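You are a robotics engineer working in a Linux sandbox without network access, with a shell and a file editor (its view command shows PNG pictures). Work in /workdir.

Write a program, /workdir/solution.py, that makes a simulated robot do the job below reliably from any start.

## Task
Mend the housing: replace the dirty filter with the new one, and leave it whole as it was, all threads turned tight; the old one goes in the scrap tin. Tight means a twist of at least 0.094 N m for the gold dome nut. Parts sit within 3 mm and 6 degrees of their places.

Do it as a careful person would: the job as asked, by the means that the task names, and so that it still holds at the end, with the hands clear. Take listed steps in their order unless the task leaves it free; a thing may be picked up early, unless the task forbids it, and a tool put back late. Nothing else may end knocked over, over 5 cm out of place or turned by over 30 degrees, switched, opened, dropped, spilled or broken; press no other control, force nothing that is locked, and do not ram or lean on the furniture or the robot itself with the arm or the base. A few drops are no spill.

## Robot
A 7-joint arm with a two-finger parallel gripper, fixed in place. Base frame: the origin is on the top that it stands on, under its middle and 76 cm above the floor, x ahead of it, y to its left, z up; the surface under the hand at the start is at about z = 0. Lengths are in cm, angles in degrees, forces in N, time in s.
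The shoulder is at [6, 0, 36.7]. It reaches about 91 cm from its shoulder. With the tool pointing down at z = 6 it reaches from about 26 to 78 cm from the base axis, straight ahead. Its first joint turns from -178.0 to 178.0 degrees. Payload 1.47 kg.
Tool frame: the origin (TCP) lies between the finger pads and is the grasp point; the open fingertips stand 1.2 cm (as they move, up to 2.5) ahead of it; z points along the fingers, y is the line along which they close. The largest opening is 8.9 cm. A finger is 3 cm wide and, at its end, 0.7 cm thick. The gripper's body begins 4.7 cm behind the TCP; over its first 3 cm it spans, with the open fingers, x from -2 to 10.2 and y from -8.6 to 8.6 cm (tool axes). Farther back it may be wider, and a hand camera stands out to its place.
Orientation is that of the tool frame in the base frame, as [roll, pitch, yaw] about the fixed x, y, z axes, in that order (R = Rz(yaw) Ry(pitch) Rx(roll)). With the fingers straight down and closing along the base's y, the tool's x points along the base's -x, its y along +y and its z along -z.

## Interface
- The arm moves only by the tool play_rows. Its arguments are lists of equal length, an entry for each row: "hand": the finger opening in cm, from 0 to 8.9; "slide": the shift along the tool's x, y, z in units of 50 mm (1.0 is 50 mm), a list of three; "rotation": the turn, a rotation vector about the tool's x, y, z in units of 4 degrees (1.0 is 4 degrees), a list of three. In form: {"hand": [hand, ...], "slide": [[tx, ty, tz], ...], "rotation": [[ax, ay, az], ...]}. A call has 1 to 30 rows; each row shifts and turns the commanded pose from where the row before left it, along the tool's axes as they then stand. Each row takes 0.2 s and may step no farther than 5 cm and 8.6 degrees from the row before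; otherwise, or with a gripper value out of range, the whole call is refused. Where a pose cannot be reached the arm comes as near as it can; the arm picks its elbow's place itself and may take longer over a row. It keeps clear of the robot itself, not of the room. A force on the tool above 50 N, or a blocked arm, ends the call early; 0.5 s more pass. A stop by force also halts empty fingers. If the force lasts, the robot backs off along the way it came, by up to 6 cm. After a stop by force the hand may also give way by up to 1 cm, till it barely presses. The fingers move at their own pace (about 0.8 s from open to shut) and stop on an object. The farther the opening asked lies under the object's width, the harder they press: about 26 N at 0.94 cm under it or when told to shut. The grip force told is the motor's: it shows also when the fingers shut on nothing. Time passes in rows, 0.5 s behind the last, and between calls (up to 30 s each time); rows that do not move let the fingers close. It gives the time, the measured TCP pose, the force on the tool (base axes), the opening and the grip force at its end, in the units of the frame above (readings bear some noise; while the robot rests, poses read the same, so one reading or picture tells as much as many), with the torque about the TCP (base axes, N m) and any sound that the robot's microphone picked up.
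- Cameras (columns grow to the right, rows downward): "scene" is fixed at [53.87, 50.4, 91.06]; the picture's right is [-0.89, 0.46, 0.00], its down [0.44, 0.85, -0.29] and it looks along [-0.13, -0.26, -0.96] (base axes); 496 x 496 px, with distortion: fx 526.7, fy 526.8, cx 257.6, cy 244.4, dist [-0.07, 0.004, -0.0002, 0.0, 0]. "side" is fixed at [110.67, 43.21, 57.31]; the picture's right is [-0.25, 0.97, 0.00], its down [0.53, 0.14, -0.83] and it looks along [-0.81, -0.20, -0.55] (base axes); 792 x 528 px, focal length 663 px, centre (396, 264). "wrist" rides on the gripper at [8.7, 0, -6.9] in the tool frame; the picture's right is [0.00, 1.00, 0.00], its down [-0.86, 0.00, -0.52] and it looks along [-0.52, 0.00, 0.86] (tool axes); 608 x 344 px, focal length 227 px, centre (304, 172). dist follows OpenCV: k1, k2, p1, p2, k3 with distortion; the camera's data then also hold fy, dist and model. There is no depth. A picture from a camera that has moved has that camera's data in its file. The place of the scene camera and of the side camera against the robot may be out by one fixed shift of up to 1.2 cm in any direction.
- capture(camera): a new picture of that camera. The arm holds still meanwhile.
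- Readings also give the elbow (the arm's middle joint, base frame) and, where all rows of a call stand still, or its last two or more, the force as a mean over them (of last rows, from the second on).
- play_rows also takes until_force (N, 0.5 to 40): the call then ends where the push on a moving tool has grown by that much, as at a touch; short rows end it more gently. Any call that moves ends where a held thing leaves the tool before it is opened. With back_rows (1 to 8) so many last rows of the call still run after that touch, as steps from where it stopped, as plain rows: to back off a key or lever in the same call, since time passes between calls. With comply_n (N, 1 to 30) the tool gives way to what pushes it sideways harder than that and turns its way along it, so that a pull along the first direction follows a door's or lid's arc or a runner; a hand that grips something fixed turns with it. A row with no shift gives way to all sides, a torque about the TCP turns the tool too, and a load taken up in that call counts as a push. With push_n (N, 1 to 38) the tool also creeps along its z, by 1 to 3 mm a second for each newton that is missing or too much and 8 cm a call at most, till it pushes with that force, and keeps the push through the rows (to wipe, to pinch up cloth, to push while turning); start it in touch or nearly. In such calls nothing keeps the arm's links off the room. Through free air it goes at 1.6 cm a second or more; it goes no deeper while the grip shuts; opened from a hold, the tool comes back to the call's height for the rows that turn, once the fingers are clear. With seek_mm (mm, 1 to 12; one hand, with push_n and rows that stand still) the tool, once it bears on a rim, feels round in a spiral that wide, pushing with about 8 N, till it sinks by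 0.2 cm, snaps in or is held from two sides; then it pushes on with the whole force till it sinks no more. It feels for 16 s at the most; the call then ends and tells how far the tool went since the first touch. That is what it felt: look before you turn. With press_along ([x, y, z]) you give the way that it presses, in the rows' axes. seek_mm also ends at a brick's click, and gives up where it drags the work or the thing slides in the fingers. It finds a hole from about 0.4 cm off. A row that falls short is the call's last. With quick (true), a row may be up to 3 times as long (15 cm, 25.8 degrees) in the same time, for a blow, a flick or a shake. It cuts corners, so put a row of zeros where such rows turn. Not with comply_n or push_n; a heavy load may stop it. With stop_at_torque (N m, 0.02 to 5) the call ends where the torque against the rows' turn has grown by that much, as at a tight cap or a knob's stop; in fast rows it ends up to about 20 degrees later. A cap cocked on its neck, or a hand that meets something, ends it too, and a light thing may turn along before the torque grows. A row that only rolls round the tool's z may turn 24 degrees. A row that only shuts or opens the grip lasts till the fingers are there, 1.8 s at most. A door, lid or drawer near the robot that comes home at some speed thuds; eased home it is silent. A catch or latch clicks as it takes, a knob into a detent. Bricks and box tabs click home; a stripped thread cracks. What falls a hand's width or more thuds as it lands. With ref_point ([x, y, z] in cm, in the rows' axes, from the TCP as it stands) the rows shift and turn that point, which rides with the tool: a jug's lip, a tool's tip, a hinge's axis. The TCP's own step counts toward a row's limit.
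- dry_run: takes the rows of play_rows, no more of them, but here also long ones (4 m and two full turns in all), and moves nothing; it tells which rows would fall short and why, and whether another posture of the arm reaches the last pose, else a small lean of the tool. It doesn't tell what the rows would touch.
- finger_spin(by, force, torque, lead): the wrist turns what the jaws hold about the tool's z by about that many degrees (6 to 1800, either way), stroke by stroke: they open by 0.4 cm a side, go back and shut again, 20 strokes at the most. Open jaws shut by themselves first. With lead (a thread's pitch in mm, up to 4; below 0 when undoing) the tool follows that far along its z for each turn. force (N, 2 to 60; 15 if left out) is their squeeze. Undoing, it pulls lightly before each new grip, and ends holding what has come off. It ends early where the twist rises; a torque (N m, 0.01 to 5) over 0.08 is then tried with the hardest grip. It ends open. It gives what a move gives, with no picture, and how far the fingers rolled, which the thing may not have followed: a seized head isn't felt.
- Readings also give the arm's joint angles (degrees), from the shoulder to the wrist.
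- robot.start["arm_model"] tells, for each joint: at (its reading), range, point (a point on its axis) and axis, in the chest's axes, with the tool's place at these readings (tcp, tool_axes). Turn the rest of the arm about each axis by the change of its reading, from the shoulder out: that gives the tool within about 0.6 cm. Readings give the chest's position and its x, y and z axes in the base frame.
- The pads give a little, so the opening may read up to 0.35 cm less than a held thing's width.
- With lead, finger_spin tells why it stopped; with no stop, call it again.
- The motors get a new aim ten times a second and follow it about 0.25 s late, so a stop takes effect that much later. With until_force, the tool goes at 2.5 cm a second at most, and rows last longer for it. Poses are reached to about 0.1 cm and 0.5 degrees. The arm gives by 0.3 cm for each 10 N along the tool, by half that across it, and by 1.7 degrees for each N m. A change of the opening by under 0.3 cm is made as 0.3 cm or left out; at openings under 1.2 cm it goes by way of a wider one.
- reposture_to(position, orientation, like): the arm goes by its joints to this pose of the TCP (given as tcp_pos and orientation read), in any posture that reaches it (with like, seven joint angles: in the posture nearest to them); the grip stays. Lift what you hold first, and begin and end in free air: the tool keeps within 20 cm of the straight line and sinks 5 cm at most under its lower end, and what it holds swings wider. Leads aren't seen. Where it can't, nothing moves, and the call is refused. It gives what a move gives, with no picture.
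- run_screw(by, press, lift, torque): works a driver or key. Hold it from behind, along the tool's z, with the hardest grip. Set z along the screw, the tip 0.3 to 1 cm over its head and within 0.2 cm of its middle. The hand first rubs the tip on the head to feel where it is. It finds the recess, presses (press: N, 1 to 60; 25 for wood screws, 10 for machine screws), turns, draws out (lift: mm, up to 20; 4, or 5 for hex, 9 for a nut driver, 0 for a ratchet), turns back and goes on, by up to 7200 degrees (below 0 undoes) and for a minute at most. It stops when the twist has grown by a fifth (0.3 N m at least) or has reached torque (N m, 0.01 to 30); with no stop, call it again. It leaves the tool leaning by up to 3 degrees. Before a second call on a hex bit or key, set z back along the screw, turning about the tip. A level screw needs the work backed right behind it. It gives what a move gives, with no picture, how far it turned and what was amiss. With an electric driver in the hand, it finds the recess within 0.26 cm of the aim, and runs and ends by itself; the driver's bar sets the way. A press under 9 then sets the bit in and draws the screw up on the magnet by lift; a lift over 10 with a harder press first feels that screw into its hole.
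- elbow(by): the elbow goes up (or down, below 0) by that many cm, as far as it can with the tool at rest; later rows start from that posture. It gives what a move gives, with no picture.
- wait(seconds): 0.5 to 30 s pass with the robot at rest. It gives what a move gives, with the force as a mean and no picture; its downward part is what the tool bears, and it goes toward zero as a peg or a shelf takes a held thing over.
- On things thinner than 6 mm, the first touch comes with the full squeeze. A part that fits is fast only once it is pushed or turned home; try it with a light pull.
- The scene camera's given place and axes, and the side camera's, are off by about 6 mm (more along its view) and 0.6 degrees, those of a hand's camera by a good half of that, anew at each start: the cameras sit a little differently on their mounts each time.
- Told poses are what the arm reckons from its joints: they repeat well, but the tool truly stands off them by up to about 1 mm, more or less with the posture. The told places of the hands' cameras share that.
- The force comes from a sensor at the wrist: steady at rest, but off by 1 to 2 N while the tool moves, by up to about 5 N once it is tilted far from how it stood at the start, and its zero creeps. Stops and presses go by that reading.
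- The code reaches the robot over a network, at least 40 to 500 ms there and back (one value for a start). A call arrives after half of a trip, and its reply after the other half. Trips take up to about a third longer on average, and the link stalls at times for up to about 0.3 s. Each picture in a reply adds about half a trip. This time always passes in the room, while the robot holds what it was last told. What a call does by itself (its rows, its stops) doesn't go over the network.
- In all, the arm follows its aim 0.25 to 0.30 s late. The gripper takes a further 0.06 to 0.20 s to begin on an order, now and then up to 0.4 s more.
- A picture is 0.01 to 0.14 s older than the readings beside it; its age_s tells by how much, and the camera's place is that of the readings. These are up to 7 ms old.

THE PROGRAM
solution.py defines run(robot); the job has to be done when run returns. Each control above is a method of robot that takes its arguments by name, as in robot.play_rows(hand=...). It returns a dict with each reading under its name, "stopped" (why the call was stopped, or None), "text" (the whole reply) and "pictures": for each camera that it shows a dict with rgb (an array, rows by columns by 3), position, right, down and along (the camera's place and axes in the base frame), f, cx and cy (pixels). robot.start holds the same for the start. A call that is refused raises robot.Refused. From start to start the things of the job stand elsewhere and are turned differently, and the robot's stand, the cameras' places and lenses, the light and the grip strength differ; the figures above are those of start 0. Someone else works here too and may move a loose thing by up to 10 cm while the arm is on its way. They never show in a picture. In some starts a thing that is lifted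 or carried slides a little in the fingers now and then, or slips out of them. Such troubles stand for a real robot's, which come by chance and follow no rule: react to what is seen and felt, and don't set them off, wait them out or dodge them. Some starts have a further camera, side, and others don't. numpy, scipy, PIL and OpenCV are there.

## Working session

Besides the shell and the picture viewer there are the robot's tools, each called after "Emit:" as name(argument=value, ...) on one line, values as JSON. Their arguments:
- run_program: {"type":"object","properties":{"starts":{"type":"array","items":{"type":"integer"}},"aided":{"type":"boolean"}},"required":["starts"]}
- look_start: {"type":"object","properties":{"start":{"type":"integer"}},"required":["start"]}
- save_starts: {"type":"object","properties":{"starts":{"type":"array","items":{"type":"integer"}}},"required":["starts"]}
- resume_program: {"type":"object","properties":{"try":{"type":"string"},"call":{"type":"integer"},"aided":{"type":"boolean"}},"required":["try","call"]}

Start 0 reads:
t: 0.0
tcp_pos: [46.35, -0.19, 28.05]
orientation: [-179.9, 0.1, -180.0]
wrist_force: [0.0, 0.0, 0.0]
ft_torque: [0.0, 0.0, 0.0]
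width: 8.88
grasp_force: 0.1
joint angles: [78.6, -34.2, -71.2, 133.1, -36.3, 64.3, -151.5]
elbow: [7.92, -15.81, 61.89]
chest position: [-0.0, 0.01, 36.69]
chest axes: [[1.0, -0.0004, 0.0], [0.0004, 1.0, 0.0], [0.0, 0.0, 1.0]]
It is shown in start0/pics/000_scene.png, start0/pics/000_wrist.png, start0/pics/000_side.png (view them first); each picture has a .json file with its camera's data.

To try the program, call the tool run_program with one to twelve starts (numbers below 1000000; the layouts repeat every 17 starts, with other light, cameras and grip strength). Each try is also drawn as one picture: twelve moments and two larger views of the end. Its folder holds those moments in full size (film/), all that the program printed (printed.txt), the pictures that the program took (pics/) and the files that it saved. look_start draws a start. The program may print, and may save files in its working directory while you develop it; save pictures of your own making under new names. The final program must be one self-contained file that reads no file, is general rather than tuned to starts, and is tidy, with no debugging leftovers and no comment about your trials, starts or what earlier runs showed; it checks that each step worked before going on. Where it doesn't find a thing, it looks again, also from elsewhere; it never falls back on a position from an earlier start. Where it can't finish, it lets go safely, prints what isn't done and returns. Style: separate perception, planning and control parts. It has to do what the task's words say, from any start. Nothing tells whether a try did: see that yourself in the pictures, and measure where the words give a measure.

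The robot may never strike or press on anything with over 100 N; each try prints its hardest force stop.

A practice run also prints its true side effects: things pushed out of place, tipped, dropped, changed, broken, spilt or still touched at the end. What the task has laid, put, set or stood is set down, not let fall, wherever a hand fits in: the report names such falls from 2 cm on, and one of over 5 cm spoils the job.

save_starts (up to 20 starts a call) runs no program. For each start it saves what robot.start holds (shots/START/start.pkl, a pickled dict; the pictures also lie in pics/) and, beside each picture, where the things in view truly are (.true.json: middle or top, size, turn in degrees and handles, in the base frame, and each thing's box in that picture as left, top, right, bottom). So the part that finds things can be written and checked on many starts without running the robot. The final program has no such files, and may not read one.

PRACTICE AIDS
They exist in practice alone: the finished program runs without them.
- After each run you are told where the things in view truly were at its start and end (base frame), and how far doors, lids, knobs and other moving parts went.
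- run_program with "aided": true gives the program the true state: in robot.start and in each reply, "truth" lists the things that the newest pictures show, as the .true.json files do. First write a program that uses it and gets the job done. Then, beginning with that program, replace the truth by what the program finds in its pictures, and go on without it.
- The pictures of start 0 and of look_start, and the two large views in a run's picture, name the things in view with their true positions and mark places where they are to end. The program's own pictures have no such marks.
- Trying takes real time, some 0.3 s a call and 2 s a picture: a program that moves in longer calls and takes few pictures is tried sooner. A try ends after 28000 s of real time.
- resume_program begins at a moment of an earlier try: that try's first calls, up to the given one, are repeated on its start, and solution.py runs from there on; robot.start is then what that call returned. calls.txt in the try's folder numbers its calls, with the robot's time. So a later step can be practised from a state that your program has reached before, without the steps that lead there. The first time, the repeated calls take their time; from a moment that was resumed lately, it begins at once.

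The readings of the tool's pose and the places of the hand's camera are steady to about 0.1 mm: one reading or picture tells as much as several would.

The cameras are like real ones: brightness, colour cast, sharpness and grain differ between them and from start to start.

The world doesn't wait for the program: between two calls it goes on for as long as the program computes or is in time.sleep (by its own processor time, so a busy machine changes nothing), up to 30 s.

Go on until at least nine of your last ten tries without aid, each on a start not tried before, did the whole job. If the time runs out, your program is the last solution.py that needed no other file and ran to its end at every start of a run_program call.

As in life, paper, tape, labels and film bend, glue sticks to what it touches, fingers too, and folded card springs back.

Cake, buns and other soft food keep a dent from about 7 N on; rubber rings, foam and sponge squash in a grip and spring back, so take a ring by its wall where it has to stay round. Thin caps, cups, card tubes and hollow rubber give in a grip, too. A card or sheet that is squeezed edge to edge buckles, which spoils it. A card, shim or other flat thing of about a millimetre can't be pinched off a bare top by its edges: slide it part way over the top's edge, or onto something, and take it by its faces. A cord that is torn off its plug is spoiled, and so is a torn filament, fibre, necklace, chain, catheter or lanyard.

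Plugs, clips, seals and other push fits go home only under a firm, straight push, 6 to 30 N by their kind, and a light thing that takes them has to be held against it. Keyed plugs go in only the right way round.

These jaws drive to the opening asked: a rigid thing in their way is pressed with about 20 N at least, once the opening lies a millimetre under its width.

```bash
cd /workdir; ls -laR . | head -50; for f in start0/pics/*.json; do echo $f; cat $f; echo; done
```

```text
.:
total 16
drwxr-xr-x  4 agent agent 4096 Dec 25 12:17 .
drwxr-xr-x 22 root  root  4096 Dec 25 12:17 ..
drwxr-xr-x  2 agent agent 4096 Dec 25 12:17 pics
drwxr-xr-x  3 agent agent 4096 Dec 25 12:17 start0

./pics:
total 8
drwxr-xr-x 2 agent agent 4096 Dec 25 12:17 .
drwxr-xr-x 4 agent agent 4096 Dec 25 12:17 ..

./start0:
total 12
drwxr-xr-x 3 agent agent 4096 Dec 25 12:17 .
drwxr-xr-x 4 agent agent 4096 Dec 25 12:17 ..
drwxr-xr-x 2 agent agent 4096 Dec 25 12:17 pics

./start0/pics:
total 1396
drwxr-xr-x 2 agent agent   4096 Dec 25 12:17 .
drwxr-xr-x 3 agent agent   4096 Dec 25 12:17 ..
-rw-r--r-- 1 agent agent    266 Jan  1  1970 000_scene.json
-rw-r--r-- 1 agent agent 366303 Jan  1  1970 000_scene.png
-rw-r--r-- 1 agent agent    196 Jan  1  1970 000_side.json
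-rw-r--r-- 1 agent agent 694732 Jan  1  1970 000_side.png
-rw-r--r-- 1 agent agent    190 Jan  1  1970 000_wrist.json
-rw-r--r-- 1 agent agent 343087 Jan  1  1970 000_wrist.png
start0/pics/000_scene.json
{"position": [53.87, 50.4, 91.06], "right": [-0.8905, 0.455, 0.0], "down": [0.4358, 0.8528, -0.2877], "along": [-0.1309, -0.2561, -0.9577], "f": 526.7, "cx": 257.6, "cy": 244.4, "fy": 526.8, "dist": [-0.07, 0.004, -0.0002, 0.0, 0], "model": "radial", "age_s": 0.122}
start0/pics/000_side.json
{"position": [110.67, 43.21, 57.31], "right": [-0.2453, 0.9694, 0.0], "down": [0.5336, 0.1351, -0.8349], "along": [-0.8093, -0.2048, -0.5505], "f": 663.2, "cx": 396.0, "cy": 264.0, "age_s": 0.106}
start0/pics/000_wrist.json
{"position": [37.58, -0.15, 34.93], "right": [0.0, 1.0, -0.0016], "down": [0.8556, 0.0009, 0.5177], "along": [0.5177, -0.0013, -0.8556], "f": 226.9, "cx": 304.0, "cy": 172.0, "age_s": 0.022}
```

View /workdir/start0/pics/000_scene.png

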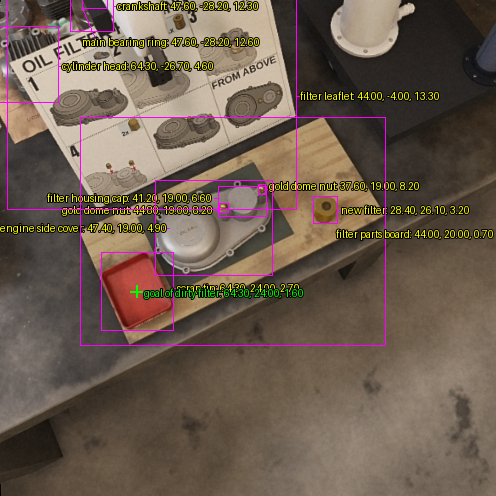

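View /workdir/start0/pics/000_wrist.png

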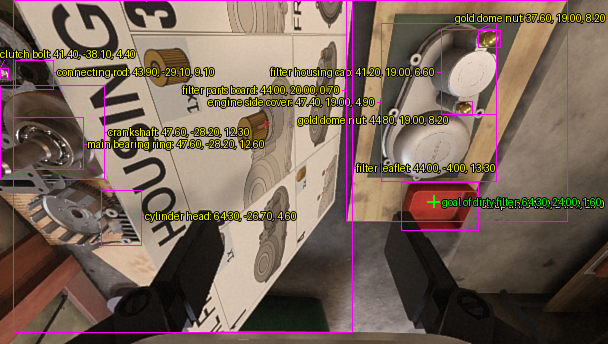

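View /workdir/start0/pics/000_side.png

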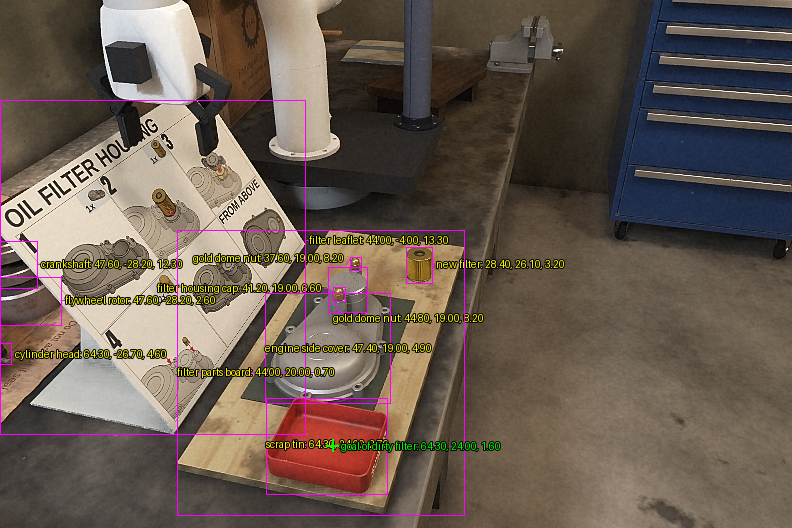

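Emit:
save_starts(starts=[0,1,2,3,4,5,6,7,8,9,10,11,12,13,14,15,16])

```text
shots/0: start.pkl, pics/000_scene.true.json, pics/000_wrist.true.json, pics/000_side.true.json
shots/1: start.pkl, pics/000_scene.true.json, pics/000_wrist.true.json, pics/000_side.true.json
shots/2: start.pkl, pics/000_scene.true.json, pics/000_wrist.true.json, pics/000_side.true.json
shots/3: start.pkl, pics/000_scene.true.json, pics/000_wrist.true.json, pics/000_side.true.json
shots/4: start.pkl, pics/000_scene.true.json, pics/000_wrist.true.json, pics/000_side.true.json
shots/5: start.pkl, pics/000_scene.true.json, pics/000_wrist.true.json, pics/000_side.true.json
shots/6: start.pkl, pics/000_scene.true.json, pics/000_wrist.true.json, pics/000_side.true.json
shots/7: start.pkl, pics/000_scene.true.json, pics/000_wrist.true.json, pics/000_side.true.json
shots/8: start.pkl, pics/000_scene.true.json, pics/000_wrist.true.json, pics/000_side.true.json
shots/9: start.pkl, pics/000_scene.true.json, pics/000_wrist.true.json, pics/000_side.true.json
shots/10: start.pkl, pics/000_scene.true.json, pics/000_wrist.true.json, pics/000_side.true.json
shots/11: start.pkl, pics/000_scene.true.json, pics/000_wrist.true.json, pics/000_side.true.json
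shots/12: start.pkl, pics/000_scene.true.json, pics/000_wrist.true.json, pics/000_side.true.json
shots/13: start.pkl, pics/000_scene.true.json, pics/000_wrist.true.json, pics/000_side.true.json
shots/14: start.pkl, pics/000_scene.true.json, pics/000_wrist.true.json, pics/000_side.true.json
shots/15: start.pkl, pics/000_scene.true.json, pics/000_wrist.true.json, pics/000_side.true.json
shots/16: start.pkl, pics/000_scene.true.json, pics/000_wrist.true.json, pics/000_side.true.json
```

```bash
cd /workdir; nproc; free -g; python3 -V; python3 -c "import cv2,scipy,numpy;print(cv2.__version__,scipy.__version__,numpy.__version__)"; pip list 2>/dev/null | head -60
```

```text
2
               total        used        free      shared  buff/cache   available
Mem:               3           0           3           0           0           3
Swap:              0           0           0
Python 3.13.15
4.12.0 1.16.1 2.3.5
```

```bash
cd /workdir; ls shots/0 shots/0/pics; cat shots/0/pics/000_scene.true.json; echo; python3 -c "
import pickle
d=pickle.load(open('shots/0/start.pkl','rb'))
for k,v in d.items():
    if k=='pictures':
        for c,p in v.items(): print(c,{a:(b if a!='rgb' else b.shape) for a,b in p.items()})
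    else: print(k,repr(v))
"
```

```text
shots/0:
pics
start.pkl

shots/0/pics:
000_scene.json
000_scene.png
000_scene.true.json
000_side.json
000_side.png
000_side.true.json
000_wrist.json
000_wrist.png
000_wrist.true.json
{"time_s": 0.0, "things": [{"name": "new filter", "centre": [28.4, 26.1, 3.2], "size": [3.8, 3.8, 4.0], "yaw": -165.0, "tilt": 0, "foot_top_z": [1.2, 5.2], "box": [313, 196, 337, 223]}, {"name": "filter housing cap", "centre": [41.2, 19.0, 6.6], "size": [9.0, 5.2, 1.6], "yaw": 180.0, "tilt": 0, "foot_top_z": [5.8, 7.5], "box": [218, 186, 266, 216]}, {"name": "gold dome nut", "centre": [44.8, 19.0, 8.2], "size": [1.3, 1.5, 1.6], "yaw": 180.0, "tilt": 0, "foot_top_z": [7.4, 9.0], "box": [219, 203, 228, 212]}, {"name": "gold dome nut", "centre": [37.6, 19.0, 8.2], "size": [1.3, 1.5, 1.6], "yaw": 180.0, "tilt": 0, "foot_top_z": [7.4, 9.0], "box": [258, 184, 265, 194]}, {"name": "scrap", "top": [64.3, 24.0, 1.6], "size": [8.4, 10.4], "yaw": 180.0}, {"name": "filter leaflet", "centre": [44.0, -4.0, 13.3], "size": [42.0, 19.3, 26.5], "yaw": 180.0, "tilt": 0, "foot_top_z": [0.0, 26.5], "box": [7, -17, 296, 209]}, {"name": "engine side cover", "centre": [47.4, 19.0, 4.9], "size": [22.5, 13.7, 6.9], "yaw": 180.0, "tilt": 0, "foot_top_z": [1.4, 8.3], "box": [155, 180, 272, 275]}, {"name": "main bearing ring", "centre": [47.6, -28.2, 12.6], "handles": [[47.6, -28.2, 12.6]], "moves": "turns", "axis": [0.0, 0.0, 1.0], "pivot": [47.6, -28.2, 12.6], "now": 0.0, "shut_open": [0.0, 360.0], "box": [82, -14, 107, 8]}, {"name": "crankshaft", "centre": [47.6, -28.2, 12.3], "size": [10.7, 10.7, 21.4], "yaw": 180.0, "tilt": 0, "foot_top_z": [1.6, 23.0], "box": [70, -16, 113, 31]}, {"name": "filter parts board", "centre": [44.0, 20.0, 0.7], "size": [51.0, 23.0, 1.4], "yaw":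 180.0, "tilt": 0, "foot_top_z": [0.0, 1.4], "box": [80, 117, 385, 345]}, {"name": "connecting rod", "centre": [43.9, -29.1, 9.1], "moves": "turns", "axis": [0.0, 0.0, 1.0], "pivot": [50.2, -28.2, 9.0], "now": 0.0, "shut_open": [0.0, 360.0]}, {"name": "flywheel rotor", "centre": [47.6, -28.2, 2.6], "size": [10.9, 10.9, 4.5], "yaw": 180.0, "tilt": 0, "foot_top_z": [0.3, 4.8]}, {"name": "scrap tin", "centre": [64.3, 24.0, 2.7], "size": [9.0, 11.0, 3.0], "yaw": 180.0, "tilt": 0, "foot_top_z": [1.2, 4.2], "box": [101, 252, 173, 330]}, {"name": "cylinder head", "centre": [64.3, -26.7, 4.6], "size": [12.1, 15.9, 8.5], "yaw": 177.0, "tilt": 0, "foot_top_z": [0.3, 8.8], "box": [-2, 26, 58, 102]}, {"name": "clutch bolt", "centre": [41.4, -38.1, 4.4], "size": [1.3, 1.3, 2.2], "yaw": -170.0, "tilt": 0, "foot_top_z": [3.3, 5.5]}]}
stopped None
text 't: 0.0\ntcp_pos: [46.35, -0.19, 28.05]\norientation: [-179.9, 0.1, -180.0]\nwrist_force: [0.0, 0.0, 0.0]\nft_torque: [0.0, 0.0, 0.0]\nwidth: 8.88\ngrasp_force: 0.1\njoint angles: [78.6, -34.2, -71.2, 133.1, -36.3, 64.3, -151.5]\nelbow: [7.92, -15.81, 61.89]\nchest position: [-0.0, 0.01, 36.69]\nchest axes: [[1.0, -0.0004, 0.0], [0.0004, 1.0, 0.0], [0.0, 0.0, 1.0]]'
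t 0.0
tcp_pos [46.35, -0.19, 28.05]
orientation [-179.9, 0.1, -180.0]
wrist_force [0.0, 0.0, 0.0]
ft_torque [0.0, 0.0, 0.0]
width 8.88
grasp_force 0.1
joint angles [78.6, -34.2, -71.2, 133.1, -36.3, 64.3, -151.5]
elbow [7.92, -15.81, 61.89]
chest position [-0.0, 0.01, 36.69]
chest axes [[1.0, -0.0004, 0.0], [0.0004, 1.0, 0.0], [0.0, 0.0, 1.0]]
scene {'position': array([53.87, 50.4 , 91.06]), 'right': array([-0.8905,  0.455 ,  0.    ]), 'down': array([ 0.4358,  0.8528, -0.2877]), 'along': array([-0.1309, -0.2561, -0.9577]), 'f': 526.7, 'cx': 257.6, 'cy': 244.4, 'fy': 526.8, 'dist': array([-0.07  ,  0.004 , -0.0002,  0.    ,  0.    ]), 'model': 'radial', 'age_s': 0.122, 'rgb': (496, 496, 3)}
wrist {'position': array([37.58, -0.15, 34.93]), 'right': array([ 0.    ,  1.    , -0.0016]), 'down': array([0.8556, 0.0009, 0.5177]), 'along': array([ 0.5177, -0.0013, -0.8556]), 'f': 226.9, 'cx': 304.0, 'cy': 172.0, 'age_s': 0.022, 'rgb': (344, 608, 3)}
side {'position': array([110.67,  43.21,  57.31]), 'right': array([-0.2453,  0.9694,  0.    ]), 'down': array([ 0.5336,  0.1351, -0.8349]), 'along': array([-0.8093, -0.2048, -0.5505]), 'f': 663.2, 'cx': 396.0, 'cy': 264.0, 'age_s': 0.106, 'rgb': (528, 792, 3)}
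arm_model {'at': [78.57, -34.22, -71.23, 133.07, -36.32, 64.28, -151.46], 'range': [[-175.0, 175.0], [-116.0, 118.0], [-175.0, 175.0], [-3.0, 181.0], [-175.0, 175.0], [-95.0, 178.0], [-175.0, 175.0]], 'point': [[6.0, 0.0, 0.0], [6.0, 0.0, 0.0], [2.74, -16.15, 24.23], [7.89, -15.77, 25.18], [39.59, -3.77, 16.01], [39.59, -3.77, 16.01], [46.29, -0.15, 6.32]], 'axis': [[0.0, 0.0, 1.0], [-0.9802, 0.1981, 0.0], [-0.1114, -0.5512, 0.8269], [-0.1603, 0.8312, 0.5324], [0.7925, 0.4299, -0.4325], [-0.4776, 0.8786, -0.0019], [0.0023, -0.0009, -1.0]], 'slides': [False, False, False, False, False, False, False], 'tcp': [46.32, -0.17, -8.66], 'tool_axes': [[-1.0, 0.0002, -0.0023], [0.0002, 1.0, -0.0009], [0.0023, -0.0009, -1.0]]}
```

```bash
cd /workdir; python3 -c "
import json,pickle
for s in range(17):
    d=pickle.load(open(f'shots/{s}/start.pkl','rb'))
    print(s,d['tcp_pos'],d['orientation'],{c:(p['position'],p['rgb'].shape) for c,p in d['pictures'].items()})
    T={}
    for c in ['scene','wrist','side']:
        j=json.load(open(f'shots/{s}/pics/000_{c}.true.json'))
        print(type(j), len(j)) if s==0 else 0
"
```

```text
0 [46.35, -0.19, 28.05] [-179.9, 0.1, -180.0] {'scene': (array([53.87, 50.4 , 91.06]), (496, 496, 3)), 'wrist': (array([37.58, -0.15, 34.93]), (344, 608, 3)), 'side': (array([110.67,  43.21,  57.31]), (528, 792, 3))}
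<class 'dict'> 2
<class 'dict'> 2
<class 'dict'> 2
1 [28.36, 24.4, 30.75] [-180.0, 0.0, -180.0] {'scene': (array([47.11, 43.35, 93.48]), (496, 496, 3)), 'wrist': (array([19.63, 24.45, 37.64]), (344, 608, 3)), 'side': (array([109.01,  46.81,  58.19]), (528, 792, 3))}
2 [38.89, 17.35, 33.53] [180.0, 0.1, 179.9] {'scene': (array([-23.51,  45.74,  34.27]), (496, 496, 3)), 'wrist': (array([30.14, 17.39, 40.41]), (344, 608, 3)), 'side': (array([106.56,  53.71,  59.46]), (528, 792, 3))}
3 [44.95, -11.16, 31.28] [-180.0, 0.0, -180.0] {'scene': (array([111.36,  56.56,  44.32]), (496, 496, 3)), 'wrist': (array([ 36.34, -11.17,  38.17]), (344, 608, 3)), 'side': (array([-13.11,  52.11,  63.3 ]), (528, 792, 3))}
4 [36.98, 15.06, 29.81] [180.0, 0.0, -180.0] {'scene': (array([48.88, 47.59, 94.16]), (496, 496, 3)), 'wrist': (array([28.28, 15.01, 36.72]), (344, 608, 3)), 'side': (array([101.61,  65.15,  61.75]), (528, 792, 3))}
5 [45.48, -8.51, 30.08] [-180.0, 0.1, 180.0] {'scene': (array([46.79, 47.22, 92.03]), (496, 496, 3)), 'wrist': (array([36.77, -8.48, 36.95]), (344, 608, 3)), 'side': (array([96.1 , 68.35, 57.09]), (528, 792, 3))}
6 [40.12, 13.98, 29.52] [180.0, 0.0, -180.0] {'scene': (array([44.59, 38.28, 93.25]), (496, 496, 3)), 'wrist': (array([31.37, 13.94, 36.41]), (344, 608, 3)), 'side': (array([96.98, 72.35, 48.04]), (528, 792, 3))}
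7 [47.43, 24.57, 31.49] [-179.9, 0.1, -180.0] {'scene': (array([45.17,  4.07, 93.25]), (496, 496, 3)), 'wrist': (array([38.67, 24.6 , 38.35]), (344, 608, 3)), 'side': (array([ 7.04, 66.92, 72.56]), (528, 792, 3))}
8 [45.83, 27.42, 31.57] [-180.0, 0.1, 180.0] {'scene': (array([111.63,  46.45,  47.27]), (496, 496, 3)), 'wrist': (array([37.09, 27.41, 38.45]), (344, 608, 3)), 'side': (array([ 8.22, 64.85, 72.35]), (528, 792, 3))}
9 [46.07, 4.06, 29.37] [-179.9, 0.0, 180.0] {'scene': (array([50.94, 55.57, 88.68]), (496, 496, 3)), 'wrist': (array([37.47,  4.05, 36.3 ]), (344, 608, 3)), 'side': (array([-18.  ,  62.02,  32.05]), (528, 792, 3))}
10 [38.25, -26.77, 34.96] [180.0, 0.0, 179.9] {'scene': (array([51.56, 35.8 , 93.58]), (496, 496, 3)), 'wrist': (array([ 29.57, -26.72,  41.79]), (344, 608, 3)), 'side': (array([120.96,  41.47,  39.52]), (528, 792, 3))}
11 [45.82, -7.08, 32.85] [180.0, 0.1, -179.9] {'scene': (array([-22.52,  43.98,  43.75]), (496, 496, 3)), 'wrist': (array([37.12, -7.03, 39.72]), (344, 608, 3)), 'side': (array([ 97.91,  70.85, 107.61]), (528, 792, 3))}
12 [52.59, 9.06, 26.42] [-180.0, 0.0, 179.9] {'scene': (array([49.74, 62.8 , 89.76]), (496, 496, 3)), 'wrist': (array([43.92,  9.17, 33.31]), (344, 608, 3)), 'side': (array([-10.94,  63.45,  40.91]), (528, 792, 3))}
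13 [44.65, -12.11, 28.53] [-179.9, -0.1, -179.8] {'scene': (array([47.36, 43.18, 94.5 ]), (496, 496, 3)), 'wrist': (array([ 36.  , -12.11,  35.45]), (344, 608, 3)), 'side': (array([105.34,  51.44,  62.88]), (528, 792, 3))}
14 [45.22, 10.04, 33.51] [180.0, 0.1, 179.9] {'scene': (array([51.63, 53.71, 92.87]), (496, 496, 3)), 'wrist': (array([36.6 , 10.09, 40.37]), (344, 608, 3)), 'side': (array([-13.79,  51.7 ,  62.44]), (528, 792, 3))}
15 [26.84, 31.21, 27.79] [-179.9, -0.1, -180.0] {'scene': (array([-20.14,  49.89,  41.43]), (496, 496, 3)), 'wrist': (array([18.16, 31.15, 34.7 ]), (344, 608, 3)), 'side': (array([81.91, 59.55, 77.96]), (528, 792, 3))}
16 [43.8, 30.51, 33.4] [180.0, 0.0, -180.0] {'scene': (array([105.16,  44.02,  64.34]), (496, 496, 3)), 'wrist': (array([35.18, 30.53, 40.31]), (344, 608, 3)), 'side': (array([ 5.59, 50.57, 78.31]), (528, 792, 3))}
```

```bash
cd /workdir; python3 -c "
import json,pickle
for s in range(17):
    T={}
    for c in ['scene','wrist','side']:
        j=json.load(open(f'shots/{s}/pics/000_{c}.true.json'))
        for t in j['things']:
            T[(t['name'],tuple(t.get('centre',t.get('top'))))]=t
    print('---',s)
    for (n,c),t in sorted(T.items()):
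        print('   ',n,c,t.get('size'),t.get('yaw'),t.get('foot_top_z'))
"
```

```text
--- 0
    clutch bolt (41.4, -38.1, 4.4) [1.3, 1.3, 2.2] -170.0 [3.3, 5.5]
    connecting rod (43.9, -29.1, 9.1) None None None
    crankshaft (47.6, -28.2, 12.3) [10.7, 10.7, 21.4] 180.0 [1.6, 23.0]
    cylinder head (64.3, -26.7, 4.6) [12.1, 15.9, 8.5] 177.0 [0.3, 8.8]
    engine side cover (47.4, 19.0, 4.9) [22.5, 13.7, 6.9] 180.0 [1.4, 8.3]
    filter housing cap (41.2, 19.0, 6.6) [9.0, 5.2, 1.6] 180.0 [5.8, 7.5]
    filter leaflet (44.0, -4.0, 13.3) [42.0, 19.3, 26.5] 180.0 [0.0, 26.5]
    filter parts board (44.0, 20.0, 0.7) [51.0, 23.0, 1.4] 180.0 [0.0, 1.4]
    flywheel rotor (47.6, -28.2, 2.6) [10.9, 10.9, 4.5] 180.0 [0.3, 4.8]
    gold dome nut (37.6, 19.0, 8.2) [1.3, 1.5, 1.6] 180.0 [7.4, 9.0]
    gold dome nut (44.8, 19.0, 8.2) [1.3, 1.5, 1.6] 180.0 [7.4, 9.0]
    main bearing ring (47.6, -28.2, 12.6) None None None
    new filter (28.4, 26.1, 3.2) [3.8, 3.8, 4.0] -165.0 [1.2, 5.2]
    scrap (64.3, 24.0, 1.6) [8.4, 10.4] 180.0 None
    scrap tin (64.3, 24.0, 2.7) [9.0, 11.0, 3.0] 180.0 [1.2, 4.2]
--- 1
    engine side cover (47.4, 19.0, 4.9) [22.5, 13.7, 6.9] 180.0 [1.4, 8.3]
    filter housing cap (41.2, 19.0, 6.6) [9.0, 5.2, 1.6] 180.0 [5.8, 7.5]
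    filter leaflet (44.0, -4.0, 13.3) [42.0, 19.3, 26.5] 180.0 [0.0, 26.5]
    filter parts board (44.0, 20.0, 0.7) [51.0, 23.0, 1.4] 180.0 [0.0, 1.4]
    gold dome nut (37.6, 19.0, 8.2) [1.3, 1.5, 1.6] 180.0 [7.4, 9.0]
    gold dome nut (44.8, 19.0, 8.2) [1.3, 1.5, 1.6] 180.0 [7.4, 9.0]
    new filter (28.2, 21.6, 3.2) [3.8, 3.8, 4.0] -158.0 [1.2, 5.2]
    scrap (64.3, 24.0, 1.6) [8.4, 10.4] 180.0 None
--- 2
    engine side cover (47.4, 19.0, 4.9) [22.5, 13.7, 6.9] 180.0 [1.4, 8.3]
    filter housing cap (41.2, 19.0, 6.6) [9.0, 5.2, 1.6] 180.0 [5.8, 7.5]
    filter leaflet (44.7, -3.4, 13.3) [42.0, 19.3, 26.5] 179.0 [0.0, 26.5]
    filter parts board (44.0, 20.0, 0.7) [51.0, 23.0, 1.4] 180.0 [0.0, 1.4]
    gold dome nut (37.6, 19.0, 8.2) [1.3, 1.5, 1.6] 180.0 [7.4, 9.0]
    gold dome nut (44.8, 19.0, 8.2) [1.3, 1.5, 1.6] 180.0 [7.4, 9.0]
    new filter (30.3, 24.8, 3.2) [3.8, 3.8, 4.0] -52.0 [1.2, 5.2]
    scrap (64.3, 24.0, 1.6) [8.4, 10.4] 180.0 None
    scrap tin (64.3, 24.0, 2.7) [9.0, 11.0, 3.0] 180.0 [1.2, 4.2]
--- 3
    clutch bolt (37.8, -38.7, 4.4) [1.3, 1.3, 2.2] -170.0 [3.3, 5.5]
    clutch bolt (41.4, -38.1, 4.4) [1.3, 1.3, 2.2] -170.0 [3.3, 5.5]
    connecting rod (43.9, -29.1, 9.1) None None None
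    crankshaft (47.6, -28.2, 12.3) [10.7, 10.7, 21.4] 180.0 [1.6, 23.0]
    cylinder head (64.3, -26.7, 4.6) [12.1, 15.9, 8.5] 177.0 [0.3, 8.8]
    filter housing cap (41.2, 19.0, 6.6) [9.0, 5.2, 1.6] 180.0 [5.8, 7.5]
    filter leaflet (44.0, -4.0, 13.3) [42.0, 19.3, 26.5] 180.0 [0.0, 26.5]
    flywheel rotor (47.6, -28.2, 2.6) [10.9, 10.9, 4.5] 180.0 [0.3, 4.8]
    gold dome nut (37.6, 19.0, 8.2) [1.3, 1.5, 1.6] 180.0 [7.4, 9.0]
    gold dome nut (44.8, 19.0, 8.2) [1.3, 1.5, 1.6] 180.0 [7.4, 9.0]
    lifter bearing ring (39.9, -40.2, 4.7) None None None
    lower bearing ring (47.6, -28.2, 5.6) None None None
    main bearing ring (47.6, -28.2, 12.6) None None None
    new filter (24.6, 17.7, 3.2) [3.8, 3.8, 4.0] 47.0 [1.2, 5.2]
    scrap (64.3, 24.0, 1.6) [8.4, 10.4] 180.0 None
    worn clutch spring (41.4, -38.1, 2.9) [1.8, 1.6, 2.8] -170.0 [1.4, 4.3]
--- 4
    engine side cover (47.4, 19.0, 4.9) [22.5, 13.7, 6.9] 180.0 [1.4, 8.3]
    filter housing cap (41.2, 19.0, 6.6) [9.0, 5.2, 1.6] 180.0 [5.8, 7.5]
    filter leaflet (44.0, -4.0, 13.3) [42.0, 19.3, 26.5] 180.0 [0.0, 26.5]
    filter parts board (44.0, 20.0, 0.7) [51.0, 23.0, 1.4] 180.0 [0.0, 1.4]
    gold dome nut (37.6, 19.0, 8.2) [1.3, 1.5, 1.6] 180.0 [7.4, 9.0]
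    gold dome nut (44.8, 19.0, 8.2) [1.3, 1.5, 1.6] 180.0 [7.4, 9.0]
    new filter (33.0, 25.4, 3.2) [3.8, 3.8, 4.0] -91.0 [1.2, 5.2]
    scrap (64.3, 24.0, 1.6) [8.4, 10.4] 180.0 None
    scrap tin (64.3, 24.0, 2.7) [9.0, 11.0, 3.0] 180.0 [1.2, 4.2]
--- 5
    clutch bolt (37.8, -38.7, 4.4) [1.3, 1.3, 2.2] -170.0 [3.3, 5.5]
    clutch bolt (41.4, -38.1, 4.4) [1.3, 1.3, 2.2] -170.0 [3.3, 5.5]
    connecting rod (43.9, -29.1, 9.1) None None None
    crankshaft (47.6, -28.2, 12.3) [10.7, 10.7, 21.4] 180.0 [1.6, 23.0]
    crumpled paper wrapper (56.3, -35.1, 1.2) None None None
    cylinder head (64.3, -26.7, 4.6) [12.1, 15.9, 8.5] 177.0 [0.3, 8.8]
    engine side cover (47.4, 19.0, 4.9) [22.5, 13.7, 6.9] 180.0 [1.4, 8.3]
    filter housing cap (41.2, 19.0, 6.6) [9.0, 5.2, 1.6] 180.0 [5.8, 7.5]
    filter leaflet (44.0, -4.0, 13.3) [42.0, 19.3, 26.5] 180.0 [0.0, 26.5]
    flywheel rotor (47.6, -28.2, 2.6) [10.9, 10.9, 4.5] 180.0 [0.3, 4.8]
    gold dome nut (37.6, 19.0, 8.2) [1.3, 1.5, 1.6] 180.0 [7.4, 9.0]
    gold dome nut (44.8, 19.0, 8.2) [1.3, 1.5, 1.6] 180.0 [7.4, 9.0]
    main bearing ring (47.6, -28.2, 12.6) None None None
    new filter (31.2, 11.2, 3.2) [3.8, 3.8, 4.0] 100.0 [1.2, 5.2]
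    scrap (64.3, 24.0, 1.6) [8.4, 10.4] 180.0 None
    worn clutch spring (41.4, -38.1, 2.9) [1.8, 1.6, 2.8] -170.0 [1.4, 4.3]
--- 6
    engine side cover (47.4, 19.0, 4.9) [22.5, 13.7, 6.9] 180.0 [1.4, 8.3]
    filter housing cap (41.2, 19.0, 6.6) [9.0, 5.2, 1.6] 180.0 [5.8, 7.5]
    filter leaflet (44.0, -4.0, 13.3) [42.0, 19.3, 26.5] 180.0 [0.0, 26.5]
    filter parts board (44.0, 20.0, 0.7) [51.0, 23.0, 1.4] 180.0 [0.0, 1.4]
    gold dome nut (37.6, 19.0, 8.2) [1.3, 1.5, 1.6] 180.0 [7.4, 9.0]
    gold dome nut (44.8, 19.0, 8.2) [1.3, 1.5, 1.6] 180.0 [7.4, 9.0]
    new filter (24.2, 18.9, 3.2) [3.8, 3.8, 4.0] -135.0 [1.2, 5.2]
    scrap (64.3, 24.0, 1.6) [8.4, 10.4] 180.0 None
    scrap tin (64.3, 24.0, 2.7) [9.0, 11.0, 3.0] 180.0 [1.2, 4.2]
--- 7
    engine side cover (47.4, 19.0, 4.9) [22.5, 13.7, 6.9] 180.0 [1.4, 8.3]
    filter housing cap (41.2, 19.0, 6.6) [9.0, 5.2, 1.6] 180.0 [5.8, 7.5]
    filter leaflet (40.6, -3.7, 13.3) [42.0, 19.3, 26.5] 179.0 [0.0, 26.5]
    filter parts board (44.0, 20.0, 0.7) [51.0, 23.0, 1.4] 180.0 [0.0, 1.4]
    gold dome nut (37.6, 19.0, 8.2) [1.3, 1.5, 1.6] 180.0 [7.4, 9.0]
    gold dome nut (44.8, 19.0, 8.2) [1.3, 1.5, 1.6] 180.0 [7.4, 9.0]
    new filter (32.4, 10.4, 3.2) [3.8, 3.8, 4.0] -13.0 [1.2, 5.2]
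    scrap (64.3, 24.0, 1.6) [8.4, 10.4] 180.0 None
    scrap tin (64.3, 24.0, 2.7) [9.0, 11.0, 3.0] 180.0 [1.2, 4.2]
--- 8
    engine side cover (47.4, 19.0, 4.9) [22.5, 13.7, 6.9] 180.0 [1.4, 8.3]
    filter housing cap (41.2, 19.0, 6.6) [9.0, 5.2, 1.6] 180.0 [5.8, 7.5]
    filter leaflet (44.0, -4.0, 13.3) [42.0, 19.3, 26.5] 180.0 [0.0, 26.5]
    filter parts board (44.0, 20.0, 0.7) [51.0, 23.0, 1.4] 180.0 [0.0, 1.4]
    gold dome nut (37.6, 19.0, 8.2) [1.3, 1.5, 1.6] 180.0 [7.4, 9.0]
    gold dome nut (44.8, 19.0, 8.2) [1.3, 1.5, 1.6] 180.0 [7.4, 9.0]
    new filter (24.6, 20.3, 3.2) [3.8, 3.8, 4.0] 134.0 [1.2, 5.2]
    scrap (64.3, 24.0, 1.6) [8.4, 10.4] 180.0 None
    scrap tin (64.3, 24.0, 2.7) [9.0, 11.0, 3.0] 180.0 [1.2, 4.2]
--- 9
    crankshaft (47.6, -28.2, 12.3) [10.7, 10.7, 21.4] 180.0 [1.6, 23.0]
    cylinder head (64.3, -26.7, 4.6) [12.1, 15.9, 8.5] 177.0 [0.3, 8.8]
    engine side cover (47.4, 19.0, 4.9) [22.5, 13.7, 6.9] 180.0 [1.4, 8.3]
    filter housing cap (41.2, 19.0, 6.6) [9.0, 5.2, 1.6] 180.0 [5.8, 7.5]
    filter leaflet (43.3, -3.7, 13.3) [42.0, 19.3, 26.5] -179.0 [0.0, 26.5]
    filter parts board (44.0, 20.0, 0.7) [51.0, 23.0, 1.4] 180.0 [0.0, 1.4]
    gold dome nut (37.6, 19.0, 8.2) [1.3, 1.5, 1.6] 180.0 [7.4, 9.0]
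    gold dome nut (44.8, 19.0, 8.2) [1.3, 1.5, 1.6] 180.0 [7.4, 9.0]
    main bearing ring (47.6, -28.2, 12.6) None None None
    new filter (27.5, 16.1, 3.2) [3.8, 3.8, 4.0] 118.0 [1.2, 5.2]
    scrap (64.3, 24.0, 1.6) [8.4, 10.4] 180.0 None
    scrap tin (64.3, 24.0, 2.7) [9.0, 11.0, 3.0] 180.0 [1.2, 4.2]
--- 10
    clutch bolt (42.8, -53.7, 4.4) [1.3, 1.3, 2.2] -170.0 [3.3, 5.5]
    clutch bolt (46.4, -53.1, 4.4) [1.3, 1.3, 2.2] -170.0 [3.3, 5.5]
    clutch lifter plate (44.8, -55.2, 4.7) [5.4, 5.5, 0.8] -170.0 [4.3, 5.1]
    connecting rod (48.9, -44.1, 9.1) None None None
    crankshaft (52.6, -43.2, 12.3) [10.7, 10.7, 21.4] 180.0 [1.6, 23.0]
    filter housing cap (46.2, 4.0, 6.6) [9.0, 5.2, 1.6] 180.0 [5.8, 7.5]
    filter leaflet (46.7, -18.8, 13.3) [42.0, 19.3, 26.5] 179.0 [0.0, 26.5]
    flywheel rotor (52.6, -43.2, 2.6) [10.9, 10.9, 4.5] 180.0 [0.3, 4.8]
    gold dome nut (42.6, 4.0, 8.2) [1.3, 1.5, 1.6] 180.0 [7.4, 9.0]
    gold dome nut (49.8, 4.0, 8.2) [1.3, 1.5, 1.6] 180.0 [7.4, 9.0]
    lifter bearing ring (44.9, -55.2, 4.7) None None None
    lower bearing ring (52.6, -43.2, 5.6) None None None
    main bearing ring (52.6, -43.2, 12.6) None None None
    new filter (34.6, 9.6, 3.2) [3.8, 3.8, 4.0] -133.0 [1.2, 5.2]
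    scrap (69.3, 9.0, 1.6) [8.4, 10.4] 180.0 None
    worn clutch spring (42.8, -53.7, 2.9) [1.8, 1.6, 2.8] -170.0 [1.4, 4.3]
--- 11
    clutch bolt (37.8, -38.7, 4.4) [1.3, 1.3, 2.2] -170.0 [3.3, 5.5]
    clutch bolt (41.4, -38.1, 4.4) [1.3, 1.3, 2.2] -170.0 [3.3, 5.5]
    connecting rod (43.9, -29.1, 9.1) None None None
    crankshaft (47.6, -28.2, 12.3) [10.7, 10.7, 21.4] 180.0 [1.6, 23.0]
    cylinder head (64.3, -26.7, 4.6) [12.1, 15.9, 8.5] 177.0 [0.3, 8.8]
    engine side cover (47.4, 19.0, 4.9) [22.5, 13.7, 6.9] 180.0 [1.4, 8.3]
    filter housing cap (41.2, 19.0, 6.6) [9.0, 5.2, 1.6] 180.0 [5.8, 7.5]
    filter leaflet (46.0, -3.2, 13.3) [42.0, 19.3, 26.5] -180.0 [0.0, 26.5]
    filter parts board (44.0, 20.0, 0.7) [51.0, 23.0, 1.4] 180.0 [0.0, 1.4]
    flywheel rotor (47.6, -28.2, 2.6) [10.9, 10.9, 4.5] 180.0 [0.3, 4.8]
    gold dome nut (37.6, 19.0, 8.2) [1.3, 1.5, 1.6] 180.0 [7.4, 9.0]
    gold dome nut (44.8, 19.0, 8.2) [1.3, 1.5, 1.6] 180.0 [7.4, 9.0]
    lower bearing ring (47.6, -28.2, 5.6) None None None
    main bearing ring (47.6, -28.2, 12.6) None None None
    new filter (29.3, 24.4, 3.2) [3.8, 3.8, 4.0] 106.0 [1.2, 5.2]
    scrap (64.3, 24.0, 1.6) [8.4, 10.4] 180.0 None
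--- 12
    clutch bolt (47.8, -28.7, 4.4) [1.3, 1.3, 2.2] -170.0 [3.3, 5.5]
    clutch bolt (51.4, -28.1, 4.4) [1.3, 1.3, 2.2] -170.0 [3.3, 5.5]
    connecting rod (53.9, -19.1, 9.1) None None None
    crankshaft (57.6, -18.2, 12.3) [10.7, 10.7, 21.4] 180.0 [1.6, 23.0]
    cylinder head (74.3, -16.7, 4.6) [12.1, 15.9, 8.5] 177.0 [0.3, 8.8]
    engine side cover (57.4, 29.0, 4.9) [22.5, 13.7, 6.9] -180.0 [1.4, 8.3]
    filter housing cap (51.2, 29.0, 6.6) [9.0, 5.2, 1.6] 180.0 [5.8, 7.5]
    filter leaflet (52.8, 6.9, 13.3) [42.0, 19.3, 26.5] 179.0 [0.0, 26.5]
    filter parts board (54.0, 30.0, 0.7) [51.0, 23.0, 1.4] 180.0 [0.0, 1.4]
    flywheel rotor (57.6, -18.2, 2.6) [10.9, 10.9, 4.5] 180.0 [0.3, 4.8]
    gold dome nut (47.6, 29.0, 8.2) [1.3, 1.5, 1.6] -180.0 [7.4, 9.0]
    gold dome nut (54.8, 29.0, 8.2) [1.3, 1.5, 1.6] -180.0 [7.4, 9.0]
    main bearing ring (57.6, -18.2, 12.6) None None None
    new filter (35.0, 31.8, 3.2) [3.8, 3.8, 4.0] 7.0 [1.2, 5.2]
    scrap (74.3, 34.0, 1.6) [8.4, 10.4] 180.0 None
    scrap tin (74.3, 34.0, 2.7) [9.0, 11.0, 3.0] 180.0 [1.2, 4.2]
--- 13
    clutch bolt (37.8, -38.7, 4.4) [1.3, 1.3, 2.2] -170.0 [3.3, 5.5]
    clutch bolt (41.4, -38.1, 4.4) [1.3, 1.3, 2.2] -170.0 [3.3, 5.5]
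    clutch lifter plate (39.8, -40.2, 4.7) [5.4, 5.5, 0.8] -170.0 [4.3, 5.1]
    connecting rod (43.9, -29.1, 9.1) None None None
    crankshaft (47.6, -28.2, 12.3) [10.7, 10.7, 21.4] 180.0 [1.6, 23.0]
    cylinder head (64.3, -26.7, 4.6) [12.1, 15.9, 8.5] 177.0 [0.3, 8.8]
    filter housing cap (41.2, 19.0, 6.6) [9.0, 5.2, 1.6] 180.0 [5.8, 7.5]
    filter leaflet (44.0, -4.5, 13.3) [42.0, 19.3, 26.5] -178.0 [0.0, 26.5]
    flywheel rotor (47.6, -28.2, 2.6) [10.9, 10.9, 4.5] 180.0 [0.3, 4.8]
    gold dome nut (37.6, 19.0, 8.2) [1.3, 1.5, 1.6] 180.0 [7.4, 9.0]
    gold dome nut (44.8, 19.0, 8.2) [1.3, 1.5, 1.6] 180.0 [7.4, 9.0]
    lifter bearing ring (39.9, -40.2, 4.7) None None None
    main bearing ring (47.6, -28.2, 12.6) None None None
    new filter (30.3, 12.0, 3.2) [3.8, 3.8, 4.0] -94.0 [1.2, 5.2]
    scrap (64.3, 24.0, 1.6) [8.4, 10.4] 180.0 None
    worn clutch spring (41.4, -38.1, 2.9) [1.8, 1.6, 2.8] -170.0 [1.4, 4.3]
--- 14
    engine side cover (47.4, 19.0, 4.9) [22.5, 13.7, 6.9] 180.0 [1.4, 8.3]
    filter housing cap (41.2, 19.0, 6.6) [9.0, 5.2, 1.6] 180.0 [5.8, 7.5]
    filter leaflet (39.5, -3.5, 13.3) [42.0, 19.3, 26.5] -179.0 [0.0, 26.5]
    filter parts board (44.0, 20.0, 0.7) [51.0, 23.0, 1.4] 180.0 [0.0, 1.4]
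    gold dome nut (37.6, 19.0, 8.2) [1.3, 1.5, 1.6] 180.0 [7.4, 9.0]
    gold dome nut (44.8, 19.0, 8.2) [1.3, 1.5, 1.6] 180.0 [7.4, 9.0]
    main bearing ring (47.6, -28.2, 12.6) None None None
    new filter (32.1, 13.4, 3.2) [3.8, 3.8, 4.0] -35.0 [1.2, 5.2]
    scrap (64.3, 24.0, 1.6) [8.4, 10.4] 180.0 None
    scrap tin (64.3, 24.0, 2.7) [9.0, 11.0, 3.0] 180.0 [1.2, 4.2]
--- 15
    engine side cover (47.4, 19.0, 4.9) [22.5, 13.7, 6.9] 180.0 [1.4, 8.3]
    filter housing cap (41.2, 19.0, 6.6) [9.0, 5.2, 1.6] 180.0 [5.8, 7.5]
    filter leaflet (45.1, -3.4, 13.3) [42.0, 19.3, 26.5] 179.0 [0.0, 26.5]
    filter parts board (44.0, 20.0, 0.7) [51.0, 23.0, 1.4] 180.0 [0.0, 1.4]
    gold dome nut (37.6, 19.0, 8.2) [1.3, 1.5, 1.6] 180.0 [7.4, 9.0]
    gold dome nut (44.8, 19.0, 8.2) [1.3, 1.5, 1.6] 180.0 [7.4, 9.0]
    new filter (29.6, 17.2, 3.2) [3.8, 3.8, 4.0] 37.0 [1.2, 5.2]
    scrap (64.3, 24.0, 1.6) [8.4, 10.4] 180.0 None
--- 16
    engine side cover (47.4, 19.0, 4.9) [22.5, 13.7, 6.9] -180.0 [1.4, 8.3]
    filter housing cap (41.2, 19.0, 6.6) [9.0, 5.2, 1.6] 180.0 [5.8, 7.5]
    filter leaflet (44.0, -4.0, 13.3) [42.0, 19.3, 26.5] -180.0 [0.0, 26.5]
    filter parts board (44.0, 20.0, 0.7) [51.0, 23.0, 1.4] 180.0 [0.0, 1.4]
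    gold dome nut (37.6, 19.0, 8.2) [1.3, 1.5, 1.6] -180.0 [7.4, 9.0]
    gold dome nut (44.8, 19.0, 8.2) [1.3, 1.5, 1.6] -180.0 [7.4, 9.0]
    new filter (27.9, 22.5, 3.2) [3.8, 3.8, 4.0] 45.0 [1.2, 5.2]
    scrap (64.3, 24.0, 1.6) [8.4, 10.4] 180.0 None
    scrap tin (64.3, 24.0, 2.7) [9.0, 11.0, 3.0] 180.0 [1.2, 4.2]
```

```bash
cd /workdir; mkdir -p v; python3 -c "
import pickle,cv2,numpy as np
for cam,sz,cols in [('scene',(400,400),5),('wrist',(500,283),4),('side',(495,330),4)]:
    ims=[]
    for s in range(17):
        d=pickle.load(open(f'shots/{s}/start.pkl','rb'))
        im=cv2.resize(d['pictures'][cam]['rgb'][:,:,::-1],sz,interpolation=cv2.INTER_AREA).copy()
        cv2.putText(im,str(s),(5,25),0,0.9,(0,255,0),2)
        ims.append(im)
    while len(ims)%cols: ims.append(np.zeros_like(ims[0]))
    cv2.imwrite(f'v/all_{cam}.png',np.vstack([np.hstack(ims[i:i+cols]) for i in range(0,len(ims),cols)]))
"
```

```text
(no output)
```

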